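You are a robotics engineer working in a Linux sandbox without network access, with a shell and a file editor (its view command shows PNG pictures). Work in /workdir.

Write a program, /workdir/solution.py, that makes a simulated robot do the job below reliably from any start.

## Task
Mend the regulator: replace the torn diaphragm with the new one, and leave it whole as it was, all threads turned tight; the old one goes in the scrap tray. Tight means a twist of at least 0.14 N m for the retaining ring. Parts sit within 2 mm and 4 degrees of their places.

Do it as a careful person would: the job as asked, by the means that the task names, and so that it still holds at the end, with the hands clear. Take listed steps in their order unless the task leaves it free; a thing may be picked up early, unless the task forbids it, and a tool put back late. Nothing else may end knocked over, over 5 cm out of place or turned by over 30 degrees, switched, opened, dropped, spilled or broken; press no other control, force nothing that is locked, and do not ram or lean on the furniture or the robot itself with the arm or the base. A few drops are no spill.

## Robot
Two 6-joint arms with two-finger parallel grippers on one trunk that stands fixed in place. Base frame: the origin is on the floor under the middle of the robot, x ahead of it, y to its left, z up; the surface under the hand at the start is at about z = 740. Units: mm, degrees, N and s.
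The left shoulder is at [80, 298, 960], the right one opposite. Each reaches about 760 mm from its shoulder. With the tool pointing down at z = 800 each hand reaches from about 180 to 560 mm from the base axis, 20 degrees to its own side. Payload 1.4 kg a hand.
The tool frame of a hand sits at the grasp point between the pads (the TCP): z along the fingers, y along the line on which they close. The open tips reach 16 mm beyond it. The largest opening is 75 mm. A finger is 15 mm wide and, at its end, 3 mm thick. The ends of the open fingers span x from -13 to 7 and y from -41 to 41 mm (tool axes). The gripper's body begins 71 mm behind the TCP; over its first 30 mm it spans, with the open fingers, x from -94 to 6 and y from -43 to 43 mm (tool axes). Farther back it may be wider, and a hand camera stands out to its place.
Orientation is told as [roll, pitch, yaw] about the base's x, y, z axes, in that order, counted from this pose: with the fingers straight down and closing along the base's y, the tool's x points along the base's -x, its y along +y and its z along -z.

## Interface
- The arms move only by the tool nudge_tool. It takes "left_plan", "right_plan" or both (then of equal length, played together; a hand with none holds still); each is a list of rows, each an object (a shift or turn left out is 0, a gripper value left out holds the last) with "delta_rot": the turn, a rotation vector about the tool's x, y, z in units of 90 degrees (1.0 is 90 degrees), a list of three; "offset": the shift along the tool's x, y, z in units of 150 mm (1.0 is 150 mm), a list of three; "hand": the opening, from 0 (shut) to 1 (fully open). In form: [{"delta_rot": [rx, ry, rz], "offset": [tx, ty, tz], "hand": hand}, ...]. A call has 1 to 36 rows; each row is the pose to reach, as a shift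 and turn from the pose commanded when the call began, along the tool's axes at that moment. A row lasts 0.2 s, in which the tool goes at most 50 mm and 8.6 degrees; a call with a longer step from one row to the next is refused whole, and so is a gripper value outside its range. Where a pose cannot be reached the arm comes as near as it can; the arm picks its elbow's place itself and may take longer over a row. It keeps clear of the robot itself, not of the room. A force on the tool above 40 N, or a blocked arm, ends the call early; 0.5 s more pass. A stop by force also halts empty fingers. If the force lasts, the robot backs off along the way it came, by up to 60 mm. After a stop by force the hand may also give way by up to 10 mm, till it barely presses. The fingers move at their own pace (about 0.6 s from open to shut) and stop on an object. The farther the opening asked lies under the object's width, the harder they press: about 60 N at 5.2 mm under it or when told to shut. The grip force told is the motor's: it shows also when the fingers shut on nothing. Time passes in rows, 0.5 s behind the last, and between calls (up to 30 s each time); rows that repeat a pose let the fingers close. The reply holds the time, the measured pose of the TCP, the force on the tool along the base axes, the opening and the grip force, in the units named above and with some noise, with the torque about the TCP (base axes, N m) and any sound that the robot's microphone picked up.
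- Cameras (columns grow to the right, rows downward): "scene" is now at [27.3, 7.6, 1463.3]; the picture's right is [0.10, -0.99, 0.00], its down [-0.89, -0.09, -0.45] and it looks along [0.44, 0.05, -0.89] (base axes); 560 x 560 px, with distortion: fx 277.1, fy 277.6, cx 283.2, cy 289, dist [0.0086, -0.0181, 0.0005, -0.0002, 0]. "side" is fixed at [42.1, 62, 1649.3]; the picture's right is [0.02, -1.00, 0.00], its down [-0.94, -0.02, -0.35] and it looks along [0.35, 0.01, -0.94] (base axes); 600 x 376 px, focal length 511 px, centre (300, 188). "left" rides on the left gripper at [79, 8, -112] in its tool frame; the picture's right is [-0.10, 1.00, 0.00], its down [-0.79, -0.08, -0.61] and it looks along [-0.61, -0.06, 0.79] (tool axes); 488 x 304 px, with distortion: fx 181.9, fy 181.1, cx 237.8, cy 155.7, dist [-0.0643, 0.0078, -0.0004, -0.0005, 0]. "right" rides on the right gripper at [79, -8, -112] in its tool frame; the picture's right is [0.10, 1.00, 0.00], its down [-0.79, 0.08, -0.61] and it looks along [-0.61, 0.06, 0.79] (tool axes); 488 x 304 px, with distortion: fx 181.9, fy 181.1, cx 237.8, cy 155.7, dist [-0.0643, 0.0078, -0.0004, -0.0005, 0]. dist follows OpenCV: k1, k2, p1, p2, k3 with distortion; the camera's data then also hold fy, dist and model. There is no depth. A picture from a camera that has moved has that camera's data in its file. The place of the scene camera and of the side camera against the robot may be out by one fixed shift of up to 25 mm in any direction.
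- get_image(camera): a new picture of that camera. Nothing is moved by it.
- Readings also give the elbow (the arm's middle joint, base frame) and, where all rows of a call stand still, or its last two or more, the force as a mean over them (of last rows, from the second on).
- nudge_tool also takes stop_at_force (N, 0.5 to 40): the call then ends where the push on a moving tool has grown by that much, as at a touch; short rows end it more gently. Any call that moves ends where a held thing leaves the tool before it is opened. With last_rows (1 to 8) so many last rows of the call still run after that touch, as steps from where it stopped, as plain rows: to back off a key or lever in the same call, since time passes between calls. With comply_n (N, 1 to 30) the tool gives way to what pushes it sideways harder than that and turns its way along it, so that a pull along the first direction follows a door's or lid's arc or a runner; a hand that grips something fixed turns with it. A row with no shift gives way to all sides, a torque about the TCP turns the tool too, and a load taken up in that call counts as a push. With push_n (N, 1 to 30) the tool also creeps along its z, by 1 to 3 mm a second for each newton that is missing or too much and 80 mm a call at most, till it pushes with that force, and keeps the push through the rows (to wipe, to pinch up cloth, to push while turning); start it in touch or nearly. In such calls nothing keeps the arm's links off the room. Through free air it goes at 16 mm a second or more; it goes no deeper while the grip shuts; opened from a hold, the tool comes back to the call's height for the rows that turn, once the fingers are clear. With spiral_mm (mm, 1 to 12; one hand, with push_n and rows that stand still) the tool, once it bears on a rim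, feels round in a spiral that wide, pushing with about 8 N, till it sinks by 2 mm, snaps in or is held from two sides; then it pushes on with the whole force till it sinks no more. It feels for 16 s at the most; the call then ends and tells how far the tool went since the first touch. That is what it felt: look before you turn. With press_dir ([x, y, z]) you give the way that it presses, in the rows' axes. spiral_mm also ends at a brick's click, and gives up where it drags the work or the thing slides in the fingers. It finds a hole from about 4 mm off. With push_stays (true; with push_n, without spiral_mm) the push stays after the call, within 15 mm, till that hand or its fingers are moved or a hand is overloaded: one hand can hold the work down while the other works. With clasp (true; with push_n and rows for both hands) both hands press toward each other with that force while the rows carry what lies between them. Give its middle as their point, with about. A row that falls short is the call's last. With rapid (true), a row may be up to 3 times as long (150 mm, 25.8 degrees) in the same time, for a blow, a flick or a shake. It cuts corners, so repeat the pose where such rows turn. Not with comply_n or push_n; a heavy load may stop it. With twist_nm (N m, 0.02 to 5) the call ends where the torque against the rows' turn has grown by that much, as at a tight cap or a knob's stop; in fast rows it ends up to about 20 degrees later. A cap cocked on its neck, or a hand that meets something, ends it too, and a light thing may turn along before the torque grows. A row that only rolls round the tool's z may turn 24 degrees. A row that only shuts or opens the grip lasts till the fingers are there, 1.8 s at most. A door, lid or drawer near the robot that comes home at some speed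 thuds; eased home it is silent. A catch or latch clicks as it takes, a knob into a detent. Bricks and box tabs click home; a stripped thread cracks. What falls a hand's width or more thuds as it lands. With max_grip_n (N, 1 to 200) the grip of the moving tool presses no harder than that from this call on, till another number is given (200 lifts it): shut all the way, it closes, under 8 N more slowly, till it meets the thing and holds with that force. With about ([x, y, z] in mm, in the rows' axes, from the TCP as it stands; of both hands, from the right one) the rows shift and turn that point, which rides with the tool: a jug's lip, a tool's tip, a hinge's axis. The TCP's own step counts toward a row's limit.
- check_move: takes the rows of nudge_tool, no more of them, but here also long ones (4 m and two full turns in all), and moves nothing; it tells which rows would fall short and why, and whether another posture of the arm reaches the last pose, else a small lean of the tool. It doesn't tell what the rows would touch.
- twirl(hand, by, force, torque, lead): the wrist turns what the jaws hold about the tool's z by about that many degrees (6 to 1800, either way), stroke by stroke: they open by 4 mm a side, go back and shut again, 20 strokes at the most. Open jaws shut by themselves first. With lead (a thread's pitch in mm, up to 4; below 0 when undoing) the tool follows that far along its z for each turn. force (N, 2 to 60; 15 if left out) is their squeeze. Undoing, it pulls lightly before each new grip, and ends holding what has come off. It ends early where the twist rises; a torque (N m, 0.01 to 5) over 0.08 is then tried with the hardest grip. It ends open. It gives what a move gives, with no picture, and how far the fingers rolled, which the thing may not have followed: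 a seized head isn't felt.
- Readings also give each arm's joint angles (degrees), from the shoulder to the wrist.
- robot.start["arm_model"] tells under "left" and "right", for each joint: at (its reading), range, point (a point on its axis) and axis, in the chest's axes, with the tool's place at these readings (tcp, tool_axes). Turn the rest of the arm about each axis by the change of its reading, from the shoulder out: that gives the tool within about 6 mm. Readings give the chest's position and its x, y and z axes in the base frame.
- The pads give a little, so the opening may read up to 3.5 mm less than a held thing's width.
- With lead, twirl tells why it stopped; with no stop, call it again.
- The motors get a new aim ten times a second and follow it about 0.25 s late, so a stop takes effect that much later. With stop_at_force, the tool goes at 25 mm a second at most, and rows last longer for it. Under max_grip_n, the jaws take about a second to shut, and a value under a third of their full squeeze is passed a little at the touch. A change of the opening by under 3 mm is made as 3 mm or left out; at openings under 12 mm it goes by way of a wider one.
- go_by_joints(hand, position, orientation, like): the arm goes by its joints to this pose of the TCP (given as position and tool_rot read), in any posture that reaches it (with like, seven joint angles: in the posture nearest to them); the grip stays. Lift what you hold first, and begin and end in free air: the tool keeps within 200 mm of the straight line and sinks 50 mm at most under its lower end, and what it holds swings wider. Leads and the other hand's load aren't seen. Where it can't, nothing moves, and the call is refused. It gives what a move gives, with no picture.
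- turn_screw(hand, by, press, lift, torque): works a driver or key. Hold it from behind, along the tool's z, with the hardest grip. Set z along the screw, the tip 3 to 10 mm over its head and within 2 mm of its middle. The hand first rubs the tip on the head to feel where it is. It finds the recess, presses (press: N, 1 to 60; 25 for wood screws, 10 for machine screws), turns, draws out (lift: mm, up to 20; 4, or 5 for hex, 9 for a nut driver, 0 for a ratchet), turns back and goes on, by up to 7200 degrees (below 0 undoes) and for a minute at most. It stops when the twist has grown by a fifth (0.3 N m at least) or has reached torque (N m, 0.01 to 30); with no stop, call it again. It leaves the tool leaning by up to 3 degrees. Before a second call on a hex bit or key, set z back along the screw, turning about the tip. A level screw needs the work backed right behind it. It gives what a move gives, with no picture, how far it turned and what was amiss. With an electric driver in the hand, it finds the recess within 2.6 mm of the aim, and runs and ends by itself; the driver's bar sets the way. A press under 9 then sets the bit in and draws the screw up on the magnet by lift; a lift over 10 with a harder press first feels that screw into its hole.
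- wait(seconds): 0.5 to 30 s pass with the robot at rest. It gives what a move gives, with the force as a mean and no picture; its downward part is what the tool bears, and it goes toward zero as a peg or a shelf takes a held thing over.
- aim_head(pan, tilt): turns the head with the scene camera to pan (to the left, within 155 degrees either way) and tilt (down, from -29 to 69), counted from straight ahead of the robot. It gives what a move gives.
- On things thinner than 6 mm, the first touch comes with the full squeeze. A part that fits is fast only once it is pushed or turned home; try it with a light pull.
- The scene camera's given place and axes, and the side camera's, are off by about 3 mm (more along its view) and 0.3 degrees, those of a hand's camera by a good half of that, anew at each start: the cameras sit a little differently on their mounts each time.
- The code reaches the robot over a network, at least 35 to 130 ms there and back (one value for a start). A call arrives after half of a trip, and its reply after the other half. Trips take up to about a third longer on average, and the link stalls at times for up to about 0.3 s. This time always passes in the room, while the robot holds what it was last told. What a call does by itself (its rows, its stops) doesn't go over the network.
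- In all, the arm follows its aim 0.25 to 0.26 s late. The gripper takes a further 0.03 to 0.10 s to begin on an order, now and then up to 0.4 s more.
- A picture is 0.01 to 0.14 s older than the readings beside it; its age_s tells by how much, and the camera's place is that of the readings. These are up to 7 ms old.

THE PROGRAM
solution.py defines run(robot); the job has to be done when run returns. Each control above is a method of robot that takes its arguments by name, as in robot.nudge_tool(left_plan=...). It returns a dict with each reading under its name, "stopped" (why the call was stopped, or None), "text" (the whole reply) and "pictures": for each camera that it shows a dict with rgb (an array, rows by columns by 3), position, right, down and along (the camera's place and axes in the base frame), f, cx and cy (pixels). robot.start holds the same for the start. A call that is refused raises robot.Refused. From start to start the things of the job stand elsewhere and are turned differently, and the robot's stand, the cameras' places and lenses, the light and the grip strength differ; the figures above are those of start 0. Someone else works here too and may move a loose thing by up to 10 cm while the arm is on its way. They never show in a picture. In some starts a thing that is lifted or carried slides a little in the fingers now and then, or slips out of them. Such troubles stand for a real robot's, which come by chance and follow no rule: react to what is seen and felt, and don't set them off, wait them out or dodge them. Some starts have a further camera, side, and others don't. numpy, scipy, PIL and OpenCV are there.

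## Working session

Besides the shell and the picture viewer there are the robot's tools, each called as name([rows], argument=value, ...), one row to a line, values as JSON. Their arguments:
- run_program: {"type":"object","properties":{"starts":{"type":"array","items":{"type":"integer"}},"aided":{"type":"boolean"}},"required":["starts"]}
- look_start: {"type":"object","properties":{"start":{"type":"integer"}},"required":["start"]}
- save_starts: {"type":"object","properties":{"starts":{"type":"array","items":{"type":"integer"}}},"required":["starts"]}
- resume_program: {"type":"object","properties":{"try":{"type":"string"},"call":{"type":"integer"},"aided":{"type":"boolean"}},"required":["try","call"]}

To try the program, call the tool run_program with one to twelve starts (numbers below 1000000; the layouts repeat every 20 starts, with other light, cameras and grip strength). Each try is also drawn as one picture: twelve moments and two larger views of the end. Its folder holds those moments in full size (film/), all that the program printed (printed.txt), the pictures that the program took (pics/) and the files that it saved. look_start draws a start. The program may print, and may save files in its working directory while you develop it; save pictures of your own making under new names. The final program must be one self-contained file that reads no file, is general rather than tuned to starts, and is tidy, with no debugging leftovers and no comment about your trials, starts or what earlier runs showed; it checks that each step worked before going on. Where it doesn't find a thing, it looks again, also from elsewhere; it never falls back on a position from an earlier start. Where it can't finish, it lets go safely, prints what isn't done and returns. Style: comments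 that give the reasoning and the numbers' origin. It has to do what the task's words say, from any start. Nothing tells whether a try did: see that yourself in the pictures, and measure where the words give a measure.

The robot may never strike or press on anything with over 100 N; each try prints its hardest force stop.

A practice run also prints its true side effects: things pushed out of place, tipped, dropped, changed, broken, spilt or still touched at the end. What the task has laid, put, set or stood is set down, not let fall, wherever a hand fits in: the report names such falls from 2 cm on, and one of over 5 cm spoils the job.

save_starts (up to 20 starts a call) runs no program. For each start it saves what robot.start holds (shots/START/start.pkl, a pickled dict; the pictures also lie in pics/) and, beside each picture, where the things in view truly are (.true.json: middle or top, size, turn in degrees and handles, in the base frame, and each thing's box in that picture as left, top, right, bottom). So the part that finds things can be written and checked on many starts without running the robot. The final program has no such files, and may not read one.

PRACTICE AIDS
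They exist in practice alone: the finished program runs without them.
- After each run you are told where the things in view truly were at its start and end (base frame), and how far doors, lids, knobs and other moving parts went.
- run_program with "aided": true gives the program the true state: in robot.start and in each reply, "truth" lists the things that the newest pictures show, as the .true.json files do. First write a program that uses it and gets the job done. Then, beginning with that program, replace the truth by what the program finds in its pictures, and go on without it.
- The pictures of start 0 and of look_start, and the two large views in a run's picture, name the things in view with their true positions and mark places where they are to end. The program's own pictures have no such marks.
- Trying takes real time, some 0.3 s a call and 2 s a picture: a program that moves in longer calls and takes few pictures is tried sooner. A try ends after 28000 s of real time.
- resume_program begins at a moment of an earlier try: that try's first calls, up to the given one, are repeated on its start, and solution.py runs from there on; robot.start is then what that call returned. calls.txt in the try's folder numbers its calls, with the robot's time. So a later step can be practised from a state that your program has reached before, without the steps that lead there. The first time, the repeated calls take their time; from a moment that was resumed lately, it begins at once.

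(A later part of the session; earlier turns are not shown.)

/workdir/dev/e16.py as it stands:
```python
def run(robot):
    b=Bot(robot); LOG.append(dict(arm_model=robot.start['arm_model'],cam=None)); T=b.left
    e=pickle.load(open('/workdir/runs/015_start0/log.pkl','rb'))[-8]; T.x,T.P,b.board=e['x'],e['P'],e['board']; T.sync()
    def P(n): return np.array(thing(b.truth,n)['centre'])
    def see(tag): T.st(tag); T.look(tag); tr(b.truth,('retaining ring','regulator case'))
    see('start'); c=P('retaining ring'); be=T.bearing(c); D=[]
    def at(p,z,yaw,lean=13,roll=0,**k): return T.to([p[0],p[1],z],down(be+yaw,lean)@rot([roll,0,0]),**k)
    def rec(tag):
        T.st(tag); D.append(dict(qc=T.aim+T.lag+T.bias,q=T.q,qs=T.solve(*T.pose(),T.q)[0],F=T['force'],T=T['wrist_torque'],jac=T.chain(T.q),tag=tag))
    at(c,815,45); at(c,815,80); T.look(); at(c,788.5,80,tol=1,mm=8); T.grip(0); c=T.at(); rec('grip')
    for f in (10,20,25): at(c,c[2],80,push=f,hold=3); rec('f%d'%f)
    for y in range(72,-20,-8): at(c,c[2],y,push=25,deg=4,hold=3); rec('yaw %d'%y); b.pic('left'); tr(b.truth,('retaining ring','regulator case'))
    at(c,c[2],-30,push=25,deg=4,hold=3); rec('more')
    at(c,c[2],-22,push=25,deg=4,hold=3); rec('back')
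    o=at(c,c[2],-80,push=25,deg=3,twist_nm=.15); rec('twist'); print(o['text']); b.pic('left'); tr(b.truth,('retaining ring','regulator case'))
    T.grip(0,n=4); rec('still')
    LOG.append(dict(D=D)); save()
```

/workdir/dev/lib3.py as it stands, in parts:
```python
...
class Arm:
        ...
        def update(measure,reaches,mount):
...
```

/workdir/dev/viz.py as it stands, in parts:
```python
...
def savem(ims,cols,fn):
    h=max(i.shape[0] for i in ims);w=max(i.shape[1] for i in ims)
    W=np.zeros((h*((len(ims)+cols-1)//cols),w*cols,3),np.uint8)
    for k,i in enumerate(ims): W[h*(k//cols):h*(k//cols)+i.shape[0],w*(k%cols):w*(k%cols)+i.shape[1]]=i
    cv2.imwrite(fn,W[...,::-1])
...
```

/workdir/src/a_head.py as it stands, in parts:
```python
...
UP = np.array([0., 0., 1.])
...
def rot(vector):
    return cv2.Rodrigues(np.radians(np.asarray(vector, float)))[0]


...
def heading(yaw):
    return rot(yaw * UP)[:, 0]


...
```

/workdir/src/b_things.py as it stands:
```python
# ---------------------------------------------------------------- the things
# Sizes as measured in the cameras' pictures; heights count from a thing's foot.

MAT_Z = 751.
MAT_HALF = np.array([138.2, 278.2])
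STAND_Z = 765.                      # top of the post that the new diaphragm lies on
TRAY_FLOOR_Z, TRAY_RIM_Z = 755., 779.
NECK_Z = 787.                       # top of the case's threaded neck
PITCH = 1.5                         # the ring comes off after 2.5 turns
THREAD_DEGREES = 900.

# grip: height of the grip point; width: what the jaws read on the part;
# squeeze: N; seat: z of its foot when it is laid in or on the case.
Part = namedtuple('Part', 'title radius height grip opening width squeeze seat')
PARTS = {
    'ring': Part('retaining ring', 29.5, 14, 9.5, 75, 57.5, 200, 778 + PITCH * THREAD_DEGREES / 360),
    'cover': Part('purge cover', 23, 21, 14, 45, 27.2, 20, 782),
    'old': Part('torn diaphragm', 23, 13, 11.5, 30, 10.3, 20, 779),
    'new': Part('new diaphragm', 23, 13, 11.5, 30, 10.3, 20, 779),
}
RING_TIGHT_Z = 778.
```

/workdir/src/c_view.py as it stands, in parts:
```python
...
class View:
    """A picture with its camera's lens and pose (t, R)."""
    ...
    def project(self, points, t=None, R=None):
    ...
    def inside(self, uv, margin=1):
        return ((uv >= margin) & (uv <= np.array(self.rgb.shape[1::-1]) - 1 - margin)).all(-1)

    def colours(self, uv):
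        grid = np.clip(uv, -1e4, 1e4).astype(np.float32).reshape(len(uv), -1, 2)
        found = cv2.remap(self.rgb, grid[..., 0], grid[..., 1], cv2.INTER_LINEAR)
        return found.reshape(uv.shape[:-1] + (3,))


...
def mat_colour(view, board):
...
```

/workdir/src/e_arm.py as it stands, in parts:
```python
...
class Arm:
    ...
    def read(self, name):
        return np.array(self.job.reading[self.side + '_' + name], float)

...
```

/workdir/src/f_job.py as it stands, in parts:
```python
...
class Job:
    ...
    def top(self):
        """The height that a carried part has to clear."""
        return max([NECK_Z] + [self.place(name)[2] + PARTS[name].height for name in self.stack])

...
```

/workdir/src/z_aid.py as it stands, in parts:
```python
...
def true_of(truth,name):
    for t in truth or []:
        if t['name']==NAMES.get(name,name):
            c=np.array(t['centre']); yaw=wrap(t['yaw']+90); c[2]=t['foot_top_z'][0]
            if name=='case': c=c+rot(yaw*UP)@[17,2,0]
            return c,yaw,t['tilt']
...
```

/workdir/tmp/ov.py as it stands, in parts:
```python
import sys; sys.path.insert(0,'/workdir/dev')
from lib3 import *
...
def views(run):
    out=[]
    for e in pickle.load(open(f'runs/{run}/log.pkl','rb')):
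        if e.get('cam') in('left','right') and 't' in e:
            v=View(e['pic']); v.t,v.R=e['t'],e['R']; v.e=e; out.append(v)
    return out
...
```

```bash
cd /workdir; cat > dev/data.py <<'EOF'
import pickle,glob,sys,numpy as np,cv2,os
sys.path.insert(0,'/workdir/dev')
from viz import savem
def build(*files):
    ns={}
    for f in files: exec(compile(open('/workdir/src/'+f).read(),f,'exec'),ns)
    return ns
S=build('a_head.py','b_things.py','c_view.py',*(['d_parts.py'] if os.path.exists('/workdir/src/d_parts.py') else []),'z_aid.py')
globals().update({k:v for k,v in S.items() if not k.startswith('__')})
def runs(pat='0[12][90]_*'): return sorted(r for r in glob.glob('/workdir/runs/'+pat) if os.path.exists(r+'/log.pkl') and int(os.path.basename(r)[:3])>=19)
def load(r):
    L=pickle.load(open(r+'/log.pkl','rb'))
    for k,e in enumerate(L): e['k']=k; e['run']=os.path.basename(r)
    return L[1:]
def view(e):
    v=View(e['pic']); v.t,v.R=e['t'],e['R']; v.hand=e['hand']; return v
def crop(v,p,half=50,sc=4,gamma=1):
    u=v.project(p); l,t=int(u[0])-half,int(u[1])-half
    im=cv2.copyMakeBorder(v.rgb,400,400,400,400,0)
    l,t=int(np.clip(l,-390,v.rgb.shape[1]+200)),int(np.clip(t,-390,v.rgb.shape[0]+200))
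    im=im[t+400:t+400+2*half,l+400:l+400+2*half]
    im=(255*(im/255)**gamma).astype(np.uint8)
    return cv2.resize(im,None,fx=sc,fy=sc,interpolation=cv2.INTER_CUBIC),(l,t)
def label(im,s): cv2.putText(im,s,(3,14),0,.45,(255,0,255),1,cv2.LINE_AA); return im
EOF
ls runs/020_start23 | head; python - <<'EOF'
import sys; sys.path.insert(0,'/workdir/dev')
from data import *
L=load('/workdir/runs/020_start29')
for e in L:
    print(e['k'],e['cam'],e['step'][:22],e['stack'],e['held'],e['edges'],e['hand'] and (e['hand'][0].round(0),e['hand'][2]))
print(L[10]['truth'])
EOF
```

```text
calls.txt
film
film.png
log.pkl
pics
printed.txt
solution.py
1 scene find the work ['old', 'cover', 'ring'] None None None
2 left unscrew the retaining  ['old', 'cover', 'ring'] None 183 (array([423., 101., 926.]), array(75.))
3 left unscrew the retaining  ['old', 'cover', 'ring'] None 123 (array([426.,  99., 880.]), array(30.4))
4 left unscrew the retaining  ['old', 'cover', 'ring'] None 133 (array([426., 101., 882.]), array(30.4))
5 left unscrew the retaining  ['old', 'cover', 'ring'] None 139 (array([470.,  77., 850.]), array(75.))
6 left unscrew the retaining  ['old', 'cover', 'ring'] None 144 (array([483.,  74., 823.]), array(75.))
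7 left unscrew the retaining  ['old', 'cover', 'ring'] None 135 (array([480.,  74., 820.]), array(74.7))
8 left unscrew the retaining  ['old', 'cover', 'ring'] None 146 (array([484.,  74., 825.]), array(74.7))
9 left unscrew the retaining  ['old', 'cover', 'ring'] None 158 (array([481.,  69., 824.]), array(74.7))
10 left unscrew the retaining  ['old', 'cover', 'ring'] None 149 (array([483.,  72., 825.]), array(74.7))
11 left unscrew the retaining  ['old', 'cover', 'ring'] None 160 (array([482.,  68., 827.]), array(75.))
12 left unscrew the retaining  ['old', 'cover', 'ring'] None 148 (array([486.,  73., 825.]), array(75.))
13 left unscrew the retaining  ['old', 'cover', 'ring'] None 157 (array([478.,  69., 819.]), array(75.))
14 left unscrew the retaining  ['old', 'cover', 'ring'] None 146 (array([483.,  71., 824.]), array(75.))
15 left unscrew the retaining  ['old', 'cover', 'ring'] None 157 (array([480.,  69., 823.]), array(75.))
16 left unscrew the retaining  ['old', 'cover', 'ring'] None 145 (array([481.,  73., 823.]), array(75.))
17 left unscrew the retaining  ['old', 'cover', 'ring'] None 158 (array([481.,  70., 822.]), array(74.7))
18 left unscrew the retaining  ['old', 'cover', 'ring'] None 149 (array([484.,  74., 824.]), array(74.7))
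19 left unscrew the retaining  ['old', 'cover', 'ring'] None 158 (array([479.,  69., 822.]), array(75.))
20 left unscrew the retaining  ['old', 'cover', 'ring'] None 99 (array([480.,  74., 827.]), array(75.))
21 left unscrew the retaining  ['old', 'cover', 'ring'] None 89 (array([481.,  70., 813.]), array(58.))
22 left lay the ring aside ['old', 'cover'] ring 198 (array([373., 133., 829.]), array(58.))
23 left lay the ring aside ['old', 'cover'] None 172 (array([374., 138., 804.]), array(75.))
24 left lift the purge cover o ['old', 'cover'] None 101 (array([481.,  72., 840.]), array(45.))
25 left lift the purge cover o ['old', 'cover'] None 88 (array([479.,  74., 822.]), array(45.))
26 left lift the purge cover o ['old'] cover 112 (array([379., -13., 821.]), array(27.3))
27 left lift the purge cover o ['old'] None 98 (array([380., -13., 806.]), array(45.3))
28 right put the torn diaphragm ['old'] None 200 (array([373., -27., 923.]), array(75.))
29 right put the torn diaphragm ['old'] None 148 (array([374., -25., 880.]), array(30.4))
30 right put the torn diaphragm ['old'] None 211 (array([374., -18., 881.]), array(30.4))
31 right put the torn diaphragm ['old'] None 159 (array([412.,   8., 855.]), array(75.))
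32 right put the torn diaphragm ['old'] None 151 (array([478.,  69., 836.]), array(30.4))
33 right put the torn diaphragm ['old'] None 148 (array([477.,  68., 819.]), array(30.4))
34 right put the torn diaphragm [] old 127 (array([ 504., -129.,  812.]), array(10.2))
35 right put the torn diaphragm [] None 106 (array([ 505., -130.,  811.]), array(30.1))
36 left put the new diaphragm  [] None 127 (array([425., 203., 823.]), array(30.1))
37 left put the new diaphragm  [] None 102 (array([424., 204., 804.]), array(30.1))
38 left put the new diaphragm  [] new 85 (array([480.,  74., 828.]), array(9.9))
39 left put the new diaphragm  [] new 76 (array([479.,  74., 811.]), array(9.9))
40 left put the new diaphragm  [] new 78 (array([478.,  72., 817.]), array(9.9))
41 left put the new diaphragm  [] None 100 (array([476.,  71., 829.]), array(30.1))
42 left put the purge cover ba ['new'] None 100 (array([380., -13., 807.]), array(45.))
43 left put the purge cover ba ['new'] None 87 (array([380., -13., 794.]), array(45.))
44 left put the purge cover ba ['new'] cover 103 (array([478.,  70., 842.]), array(27.3))
45 left put the purge cover ba ['new'] cover 91 (array([477.,  71., 823.]), array(27.3))
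46 left put the purge cover ba ['new'] None 103 (array([481.,  72., 837.]), array(45.3))
47 left set the ring on the ne ['new', 'cover'] None 170 (array([372., 139., 803.]), array(75.))
48 left set the ring on the ne ['new', 'cover'] None 144 (array([371., 139., 787.]), array(75.))
49 left set the ring on the ne ['new', 'cover'] ring 101 (array([480.,  73., 847.]), array(58.))
50 left set the ring on the ne ['new', 'cover'] ring 95 (array([480.,  71., 831.]), array(58.))
51 left set the ring on the ne ['new', 'cover'] None 110 (array([479.,  70., 835.]), array(75.))
52 left turn the ring tight ['new', 'cover', 'ring'] None 161 (array([481.,  67., 827.]), array(75.))
53 left turn the ring tight ['new', 'cover', 'ring'] None 140 (array([484.,  72., 820.]), array(75.))
54 left turn the ring tight ['new', 'cover', 'ring'] None 161 (array([481.,  67., 826.]), array(75.))
55 left turn the ring tight ['new', 'cover', 'ring'] None 145 (array([482.,  72., 822.]), array(74.7))
56 left turn the ring tight ['new', 'cover', 'ring'] None 159 (array([483.,  69., 826.]), array(74.7))
57 left turn the ring tight ['new', 'cover', 'ring'] None 146 (array([484.,  71., 822.]), array(75.))
58 left turn the ring tight ['new', 'cover', 'ring'] None 161 (array([483.,  67., 825.]), array(75.))
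59 left turn the ring tight ['new', 'cover', 'ring'] None 141 (array([484.,  73., 821.]), array(75.))
60 left turn the ring tight ['new', 'cover', 'ring'] None 160 (array([482.,  68., 825.]), array(75.))
61 left turn the ring tight ['new', 'cover', 'ring'] None 129 (array([481.,  73., 821.]), array(74.4))
62 left turn the ring tight ['new', 'cover', 'ring'] None 160 (array([481.,  66., 825.]), array(74.4))
63 left turn the ring tight ['new', 'cover', 'ring'] None 85 (array([480.,  74., 819.]), array(74.7))
64 scene set the regulator stra ['new', 'cover', 'ring'] None None None
[{'name': 'new diaphragm', 'centre': [425.0, 205.0, 771.0], 'size': [46.0, 46.0, 13.0], 'yaw': 90.0, 'tilt': 0, 'foot_top_z': [765.0, 778.0]}, {'name': 'purge cover', 'centre': [482.0, 70.0, 792.0], 'size': [46.0, 46.0, 21.0], 'yaw': -88.0, 'tilt': 0, 'foot_top_z': [782.0, 803.0]}, {'name': 'retaining ring', 'centre': [482.0, 70.0, 787.0], 'size': [59.0, 59.0, 14.0], 'yaw': -38.0, 'tilt': 0, 'foot_top_z': [780.0, 793.0]}, {'name': 'scrap', 'top': [510.0, -125.0, 755.0], 'size': [104.0, 84.0], 'yaw': -90.0}, {'name': 'regulator case', 'centre': [465.0, 67.0, 769.0], 'size': [91.0, 92.0, 36.0], 'yaw': -88.0, 'tilt': 0, 'foot_top_z': [751.0, 787.0]}, {'name': 'regulator job board', 'centre': [455.0, 70.0, 752.0], 'size': [560.0, 280.0, 25.0], 'yaw': -90.0, 'tilt': 0, 'foot_top_z': [740.0, 765.0]}, {'name': 'scrap tray', 'centre': [510.0, -125.0, 765.0], 'size': [110.0, 90.0, 28.0], 'yaw': -90.0, 'tilt': 0, 'foot_top_z': [751.0, 779.0]}, {'name': 'regulator leaflet', 'centre': [720.0, 112.0, 873.0], 'size': [420.0, 193.0, 265.0], 'yaw': -88.0, 'tilt': 0, 'foot_top_z': [740.0, 1005.0]}, {'name': 'blue hose', 'centre': [602.0, -355.0, 744.0], 'corners': [[547.0, -327.0, 743.0], [542.0, -378.0, 743.0], [683.0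, -387.0, 747.0], [683.0, -323.0, 747.0]], 'top_z': 747.0}, {'name': 'red hose', 'centre': [602.0, -473.0, 744.0], 'corners': [[535.0, -453.0, 743.0], [537.0, -491.0, 743.0], [683.0, -505.0, 747.0], [683.0, -441.0, 747.0]], 'top_z': 747.0}]
```

```bash
cd /workdir; python - <<'EOF'
import sys; sys.path.insert(0,'/workdir/dev')
from data import *
L={e['k']:e for e in load('/workdir/runs/020_start29')}
ims=[]
for k,n in [(5,'case'),(9,'case'),(21,'case'),(22,'ring'),(23,'ring'),(25,'case'),(26,'cover'),(27,'cover'),(33,'case'),(35,'old'),(37,'new'),(38,'case'),(39,'case'),(41,'case'),(45,'case'),(50,'case')]:
    e=L[k]; v=view(e); p=true_of(e['truth'],n)[0]+[0,0,30 if n=='case' else 5]
    ims.append(label(crop(v,p,62,3,.75)[0],'%d %s'%(k,e['held'])))
savem(ims,4,'tmp/m1.png')
EOF
```

```text
(no output)
```

View /workdir/tmp/m1.png

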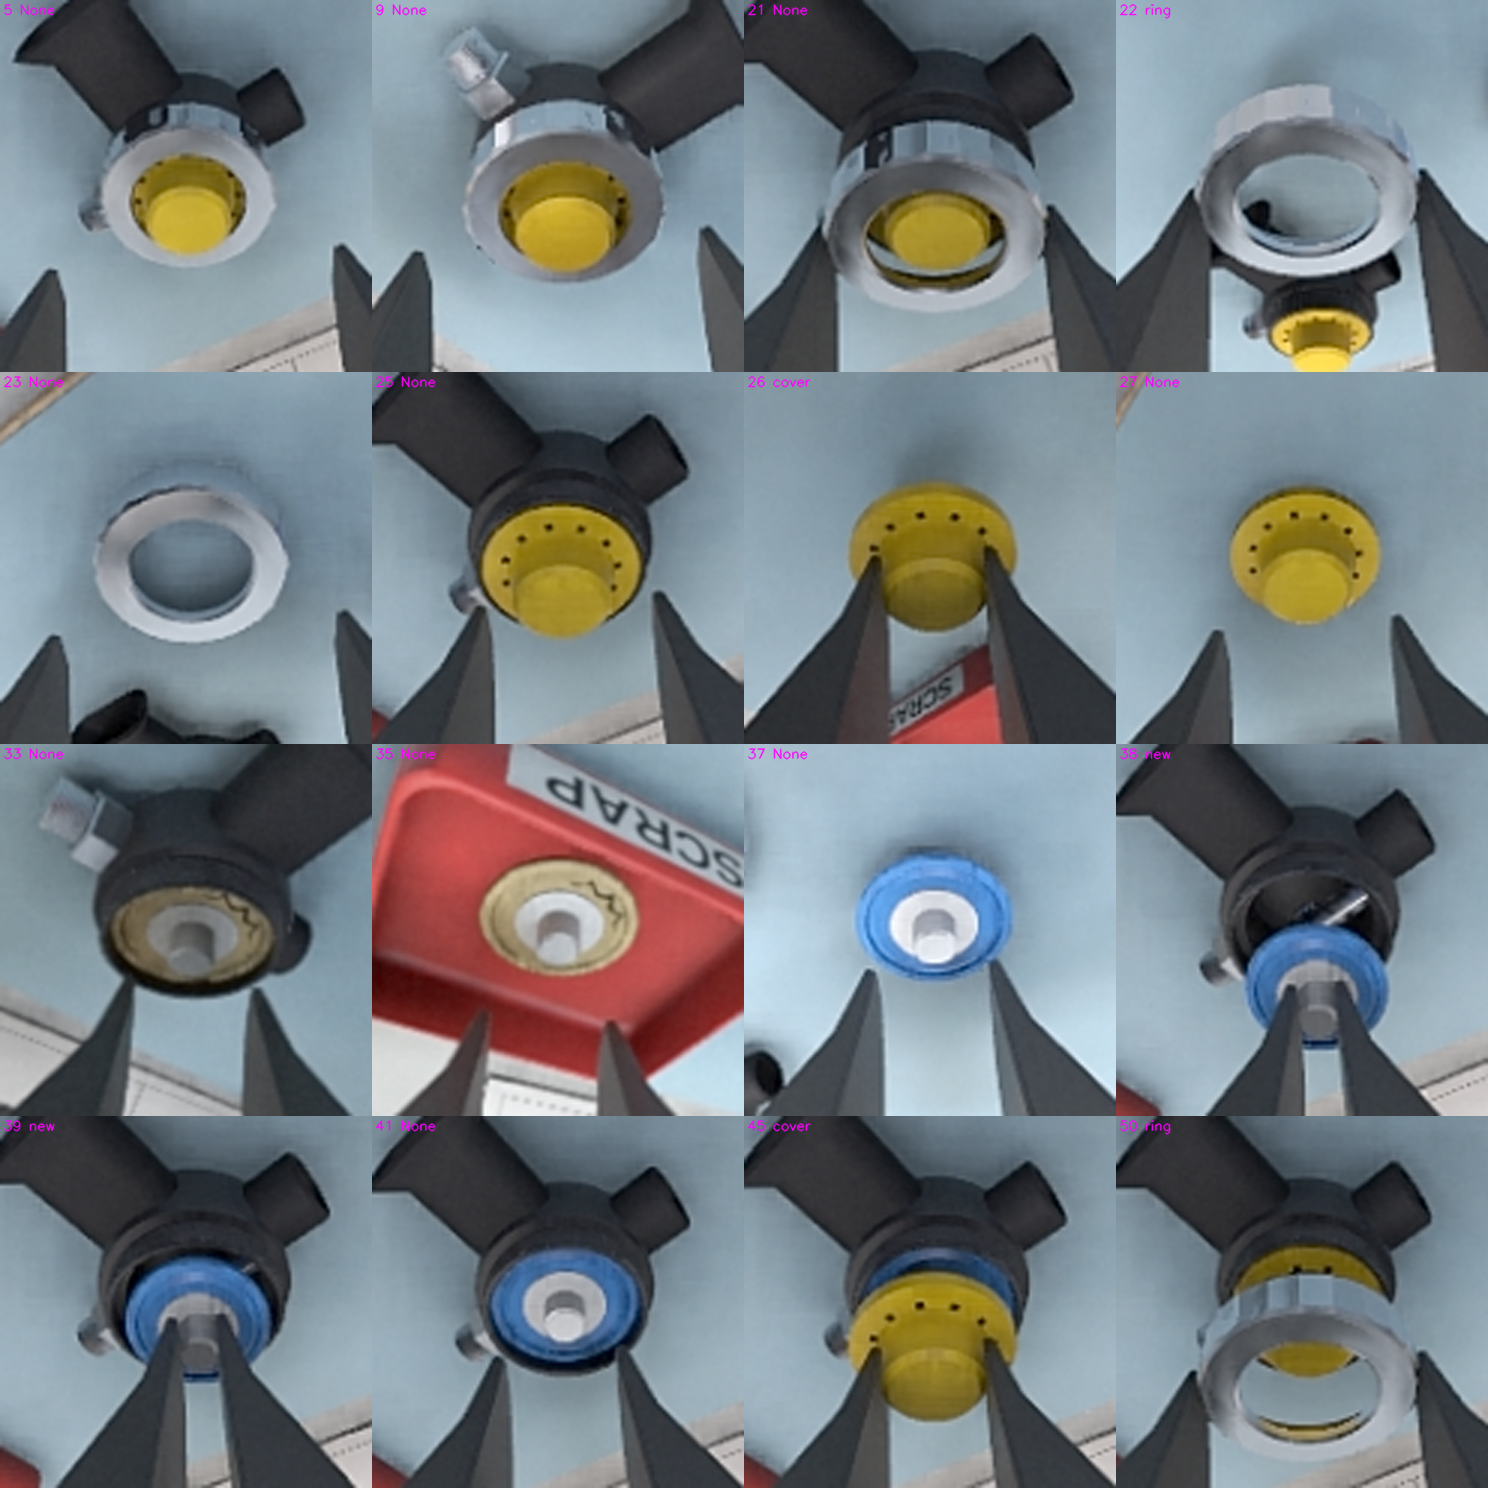

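```bash
cd /workdir; python - <<'EOF'
import sys; sys.path.insert(0,'/workdir/dev')
from data import *
ims=[]
for r in runs():
    L=load(r)
    pick=[[e for e in L if e['step'].startswith('unscrew')][5], [e for e in L if e['step'].startswith('lay the ring') and not e['held']][-1],[e for e in L if e['held']=='new'][0],[e for e in L if e['held']=='ring' and e['step'].startswith('set the ring')][1]]
    for e,n in zip(pick,['case','ring','case','case']):
        v=view(e); p=true_of(e['truth'],n)[0]+[0,0,30 if n=='case' else 5]
        ims.append(label(crop(v,p,50,2,1)[0],'%s %d'%(e['run'][9:],e['k'])))
savem(ims,8,'tmp/m1.png')
EOF
```

```text
(no output)
```

View /workdir/tmp/m1.png

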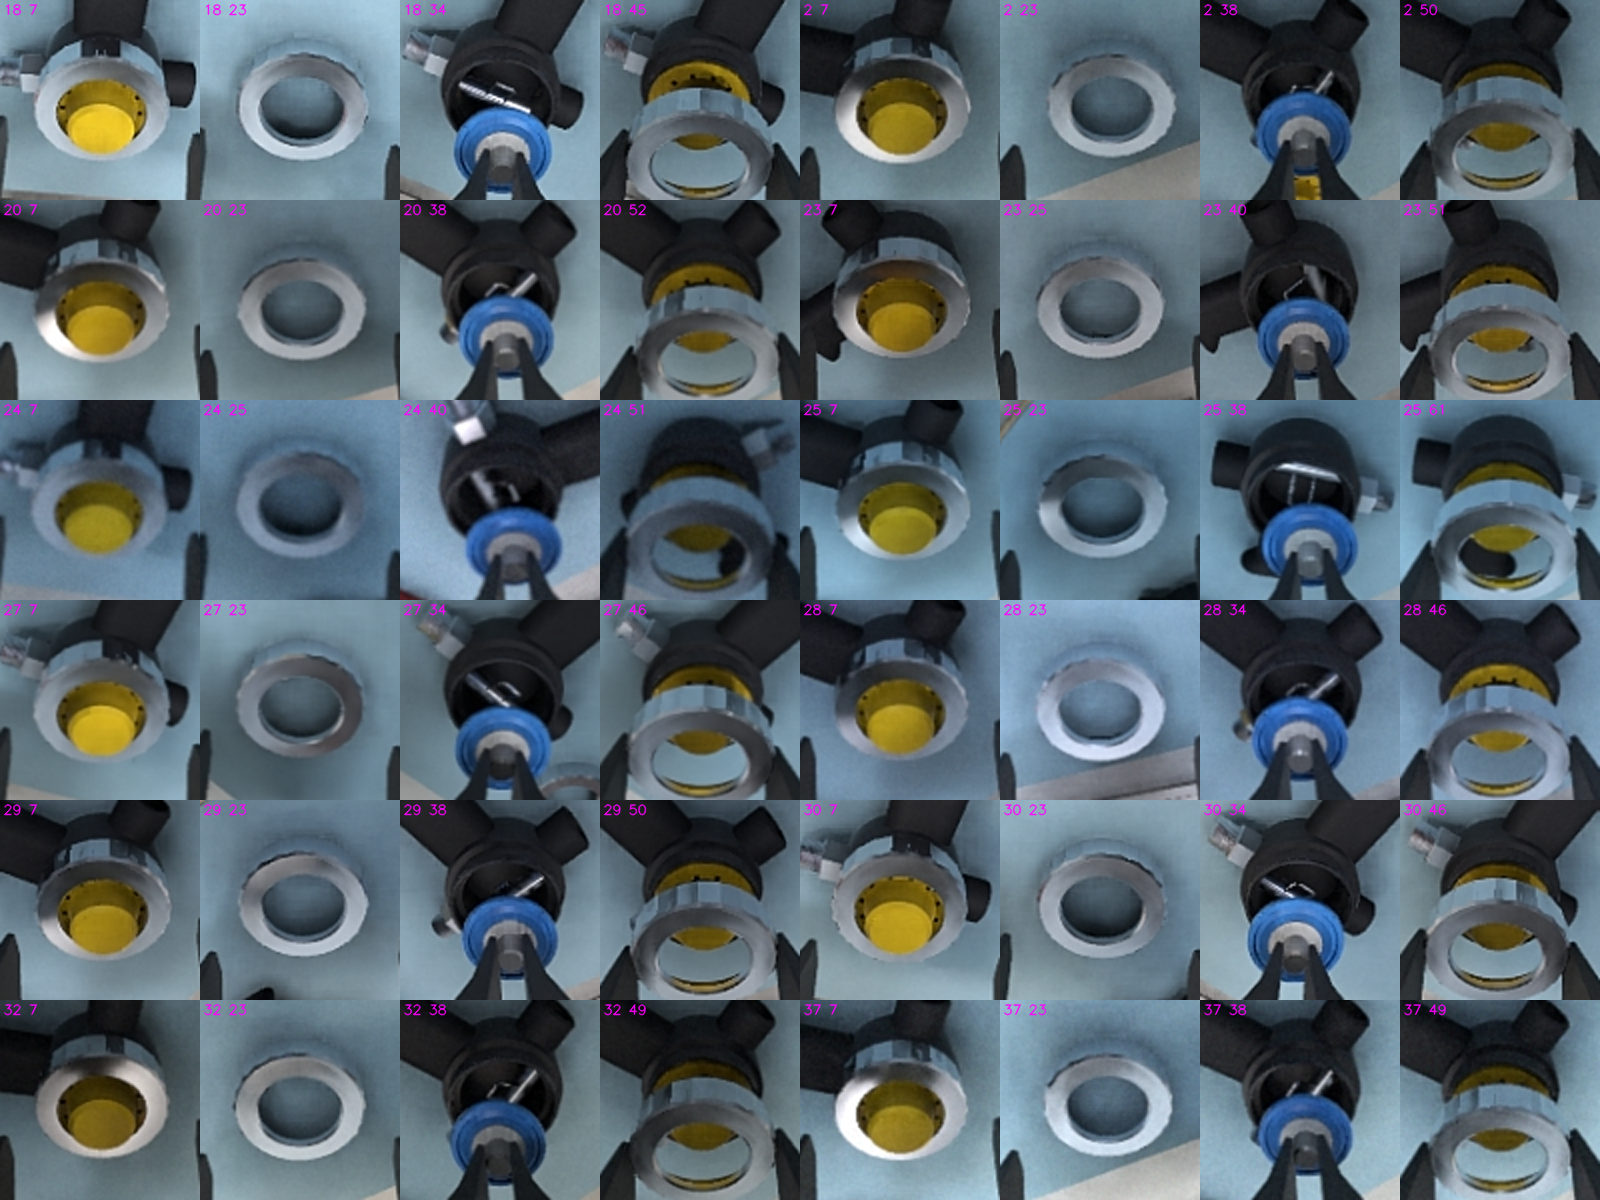

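```bash
cd /workdir; grep -vE "twist|case turned|grasp ring" runs/020_start28/printed.txt | cut -c1-150 | sed -n 3,22p; python - <<'EOF'
import sys; sys.path.insert(0,'/workdir/dev')
from data import *
ims=[]
for r,ks in (('25',[38,39,40,41,43,44,45,46,48,49,50,51]),('28',[25,26,27,28]),('20',[51,52,53,54])):
  L={e['k']:e for e in load('/workdir/runs/020_start'+r)}
  for k in ks:
    e=L[k]; v=view(e); p=true_of(e['truth'],'case')[0]+[0,0,30]
    ims.append(label(crop(v,p,60,2.5,.75)[0],'%s %d %s'%(r,k,e['held'])))
savem(ims,5,'tmp/m1.png')
EOF
```

```text
lay the ring aside 130.0
   held ring [ -0.78   1.21 -10.14] tilt 0 edges 106
  let go ring    t136 #22 left [447.6  206.19 759.58] aim [ 0.03  0.6  -1.55] yaw -13 F [-1.3  0.5  4.6] T [ 0.1  -0.05  0.05] w 57.7 58.0
  lies ring mat (array([446., 208., 751.]), 56.0, 0)
lift the purge cover out 139.5
  grasp cover    t149 #25 left [379.65 120.24 794.73] aim [ 0.65 -0.76 -1.24] yaw -29 F [ 0.  -0.9 -0.1] T [-0.02  0.03 -0.03] w 27.0 15.7
   held cover [  0.64   0.43 -12.63] tilt 0 edges 111
   !! 154.5 stopped in row 5 (left hand): the held thing left the tool; the commanded pose is now the measured one
The purge cover slipped out of the fingers; looking for it.
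  lies cover mat (array([317.,  23., 751.]), -14.0, 0)
put the torn diaphragm in the scrap tray 156.6
  grasp old      t166 #29 left [379.97 121.14 789.23] aim [-0.03  0.14 -1.24] yaw -29 F [-1.   0.1  0. ] T [-0.02 -0.02  0.03] w 10.0 19.3
   held old [ -1.28   0.12 -10.01] tilt 0 edges 74
  let go old     t173 #30 left [411.24 -75.66 764.5 ] aim [-0.04 -0.54 -0.51] yaw -47 F [-1.9  1.1  2.9] T [-0.01  0.05 -0.04] w 10.0 19.1
  lies old tray (array([411., -75., 755.]), -8.0, 0)
put the new diaphragm in 176.6
  grasp new      t187 #33 left [323.98 255.06 774.92] aim [-1.02  0.06 -1.55] yaw -10 F [-2.7  0.2  0.6] T [ 0.    0.05 -0.02] w 10.0 20.7
   held new [  0.98   0.58 -10.3 ] tilt 0 edges 87
   held new [  0.9    0.64 -10.1 ] tilt 0 edges 72
   held new [  0.77   0.01 -14.59] tilt 10 edges 74
```

View /workdir/tmp/m1.png

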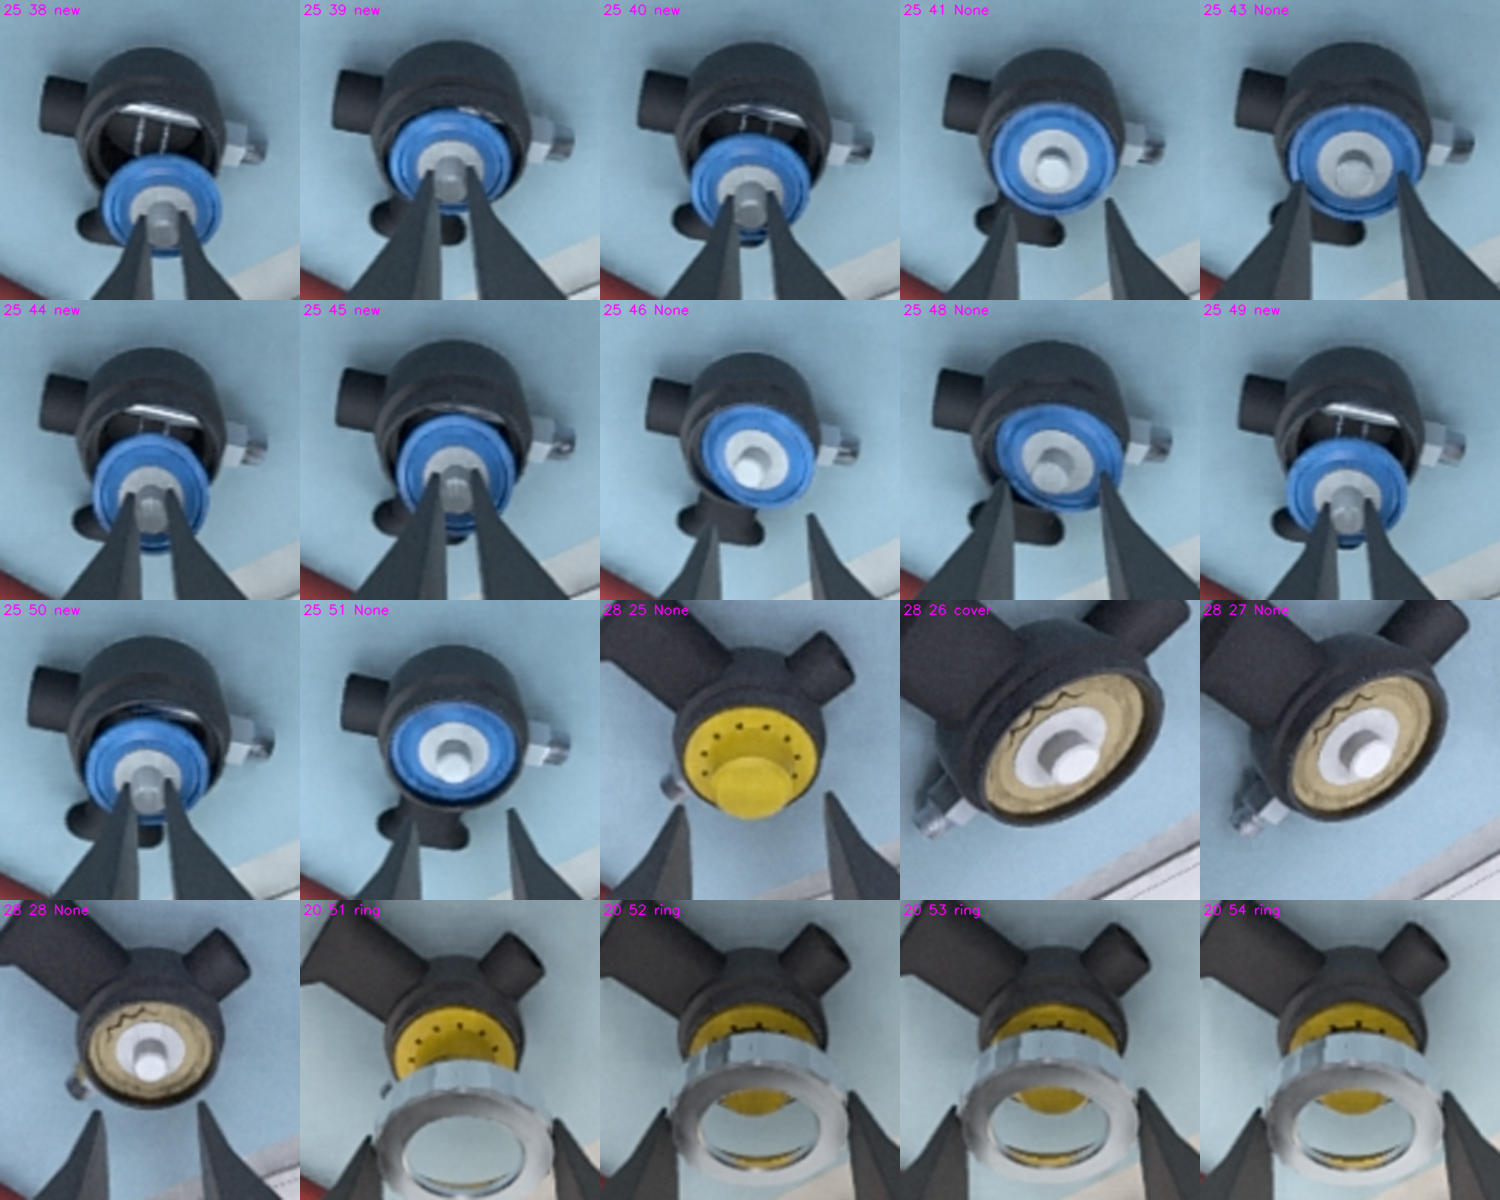

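```bash
cd /workdir; cat > tmp/carve.py <<'EOF'
import sys; sys.path.insert(0,'/workdir/dev')
from data import *
# silhouettes of the bare case (no ring), fraction of views in which a point looks dark / non-mat
r=np.arange(0,70,.25); z=np.arange(-2,42,.25)
Rg,Zg=np.meshgrid(r,z)
acc={a:[] for a in (0,30,-30,180,90,-90)}
xs=np.arange(-75,50,.5); X,Y=np.meshgrid(xs,np.arange(-60,60,.5)); top={h:[] for h in (6,12,18,24)}
for run in runs():
  for e in load(run):
    if e['cam']=='scene' or e['edges']<80 or 'ring' in e['stack'] : continue
    t=true_of(e['truth'],'case')
    if not t: continue
    c,yaw,_=t; v=view(e); mat=mat_colour(v,e['board'])
    if np.linalg.norm(v.t-c)>260: continue
    def prob(P):
        uv=v.project(P); col=v.colours(uv)/mat
        ismat=(abs(np.log(col[...,2]+.02)-np.log(col[...,0]+.02))<.2)*np.clip((col[...,1]-.25)/.55,0,1)
        return np.where(v.inside(uv),ismat,np.nan).astype(np.float32)
    for a in acc: acc[a].append(prob(c+Rg[...,None]*heading(yaw+a)+Zg[...,None]*UP))
    for h in top: top[h].append(prob(c+np.stack([X,Y,0*X+h],-1)@rot(yaw*UP).T))
ims=[]
for a in acc:
    m=np.nanpercentile(np.array(acc[a]),93,axis=0); im=np.repeat((m*255).astype(np.uint8)[::-1,:,None],3,2); im=cv2.resize(im,None,fx=2,fy=2)
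    for k in range(0,70,10): im[:,k*8]=(255,0,0)
    for k in range(0,40,10): im[im.shape[0]-1-(k+2)*8]=(255,0,0)
    ims.append(label(im,str(a)))
for h in top:
    m=np.nanpercentile(np.array(top[h]),93,axis=0); im=np.repeat((m*255).astype(np.uint8)[::-1,:,None],3,2); im=cv2.resize(im,None,fx=1.5,fy=1.5)
    for k in range(5,125,10): im[:,k*3]=(255,0,0)
    for k in range(0,120,10): im[k*3]=(255,0,0)
    ims.append(label(im,'z%d'%h))
print(len(acc[0]))
savem(ims,3,'tmp/m1.png')
EOF
time python tmp/carve.py
```

```text
250
real	0m34.340s
user	0m31.452s
sys	0m2.907s
```

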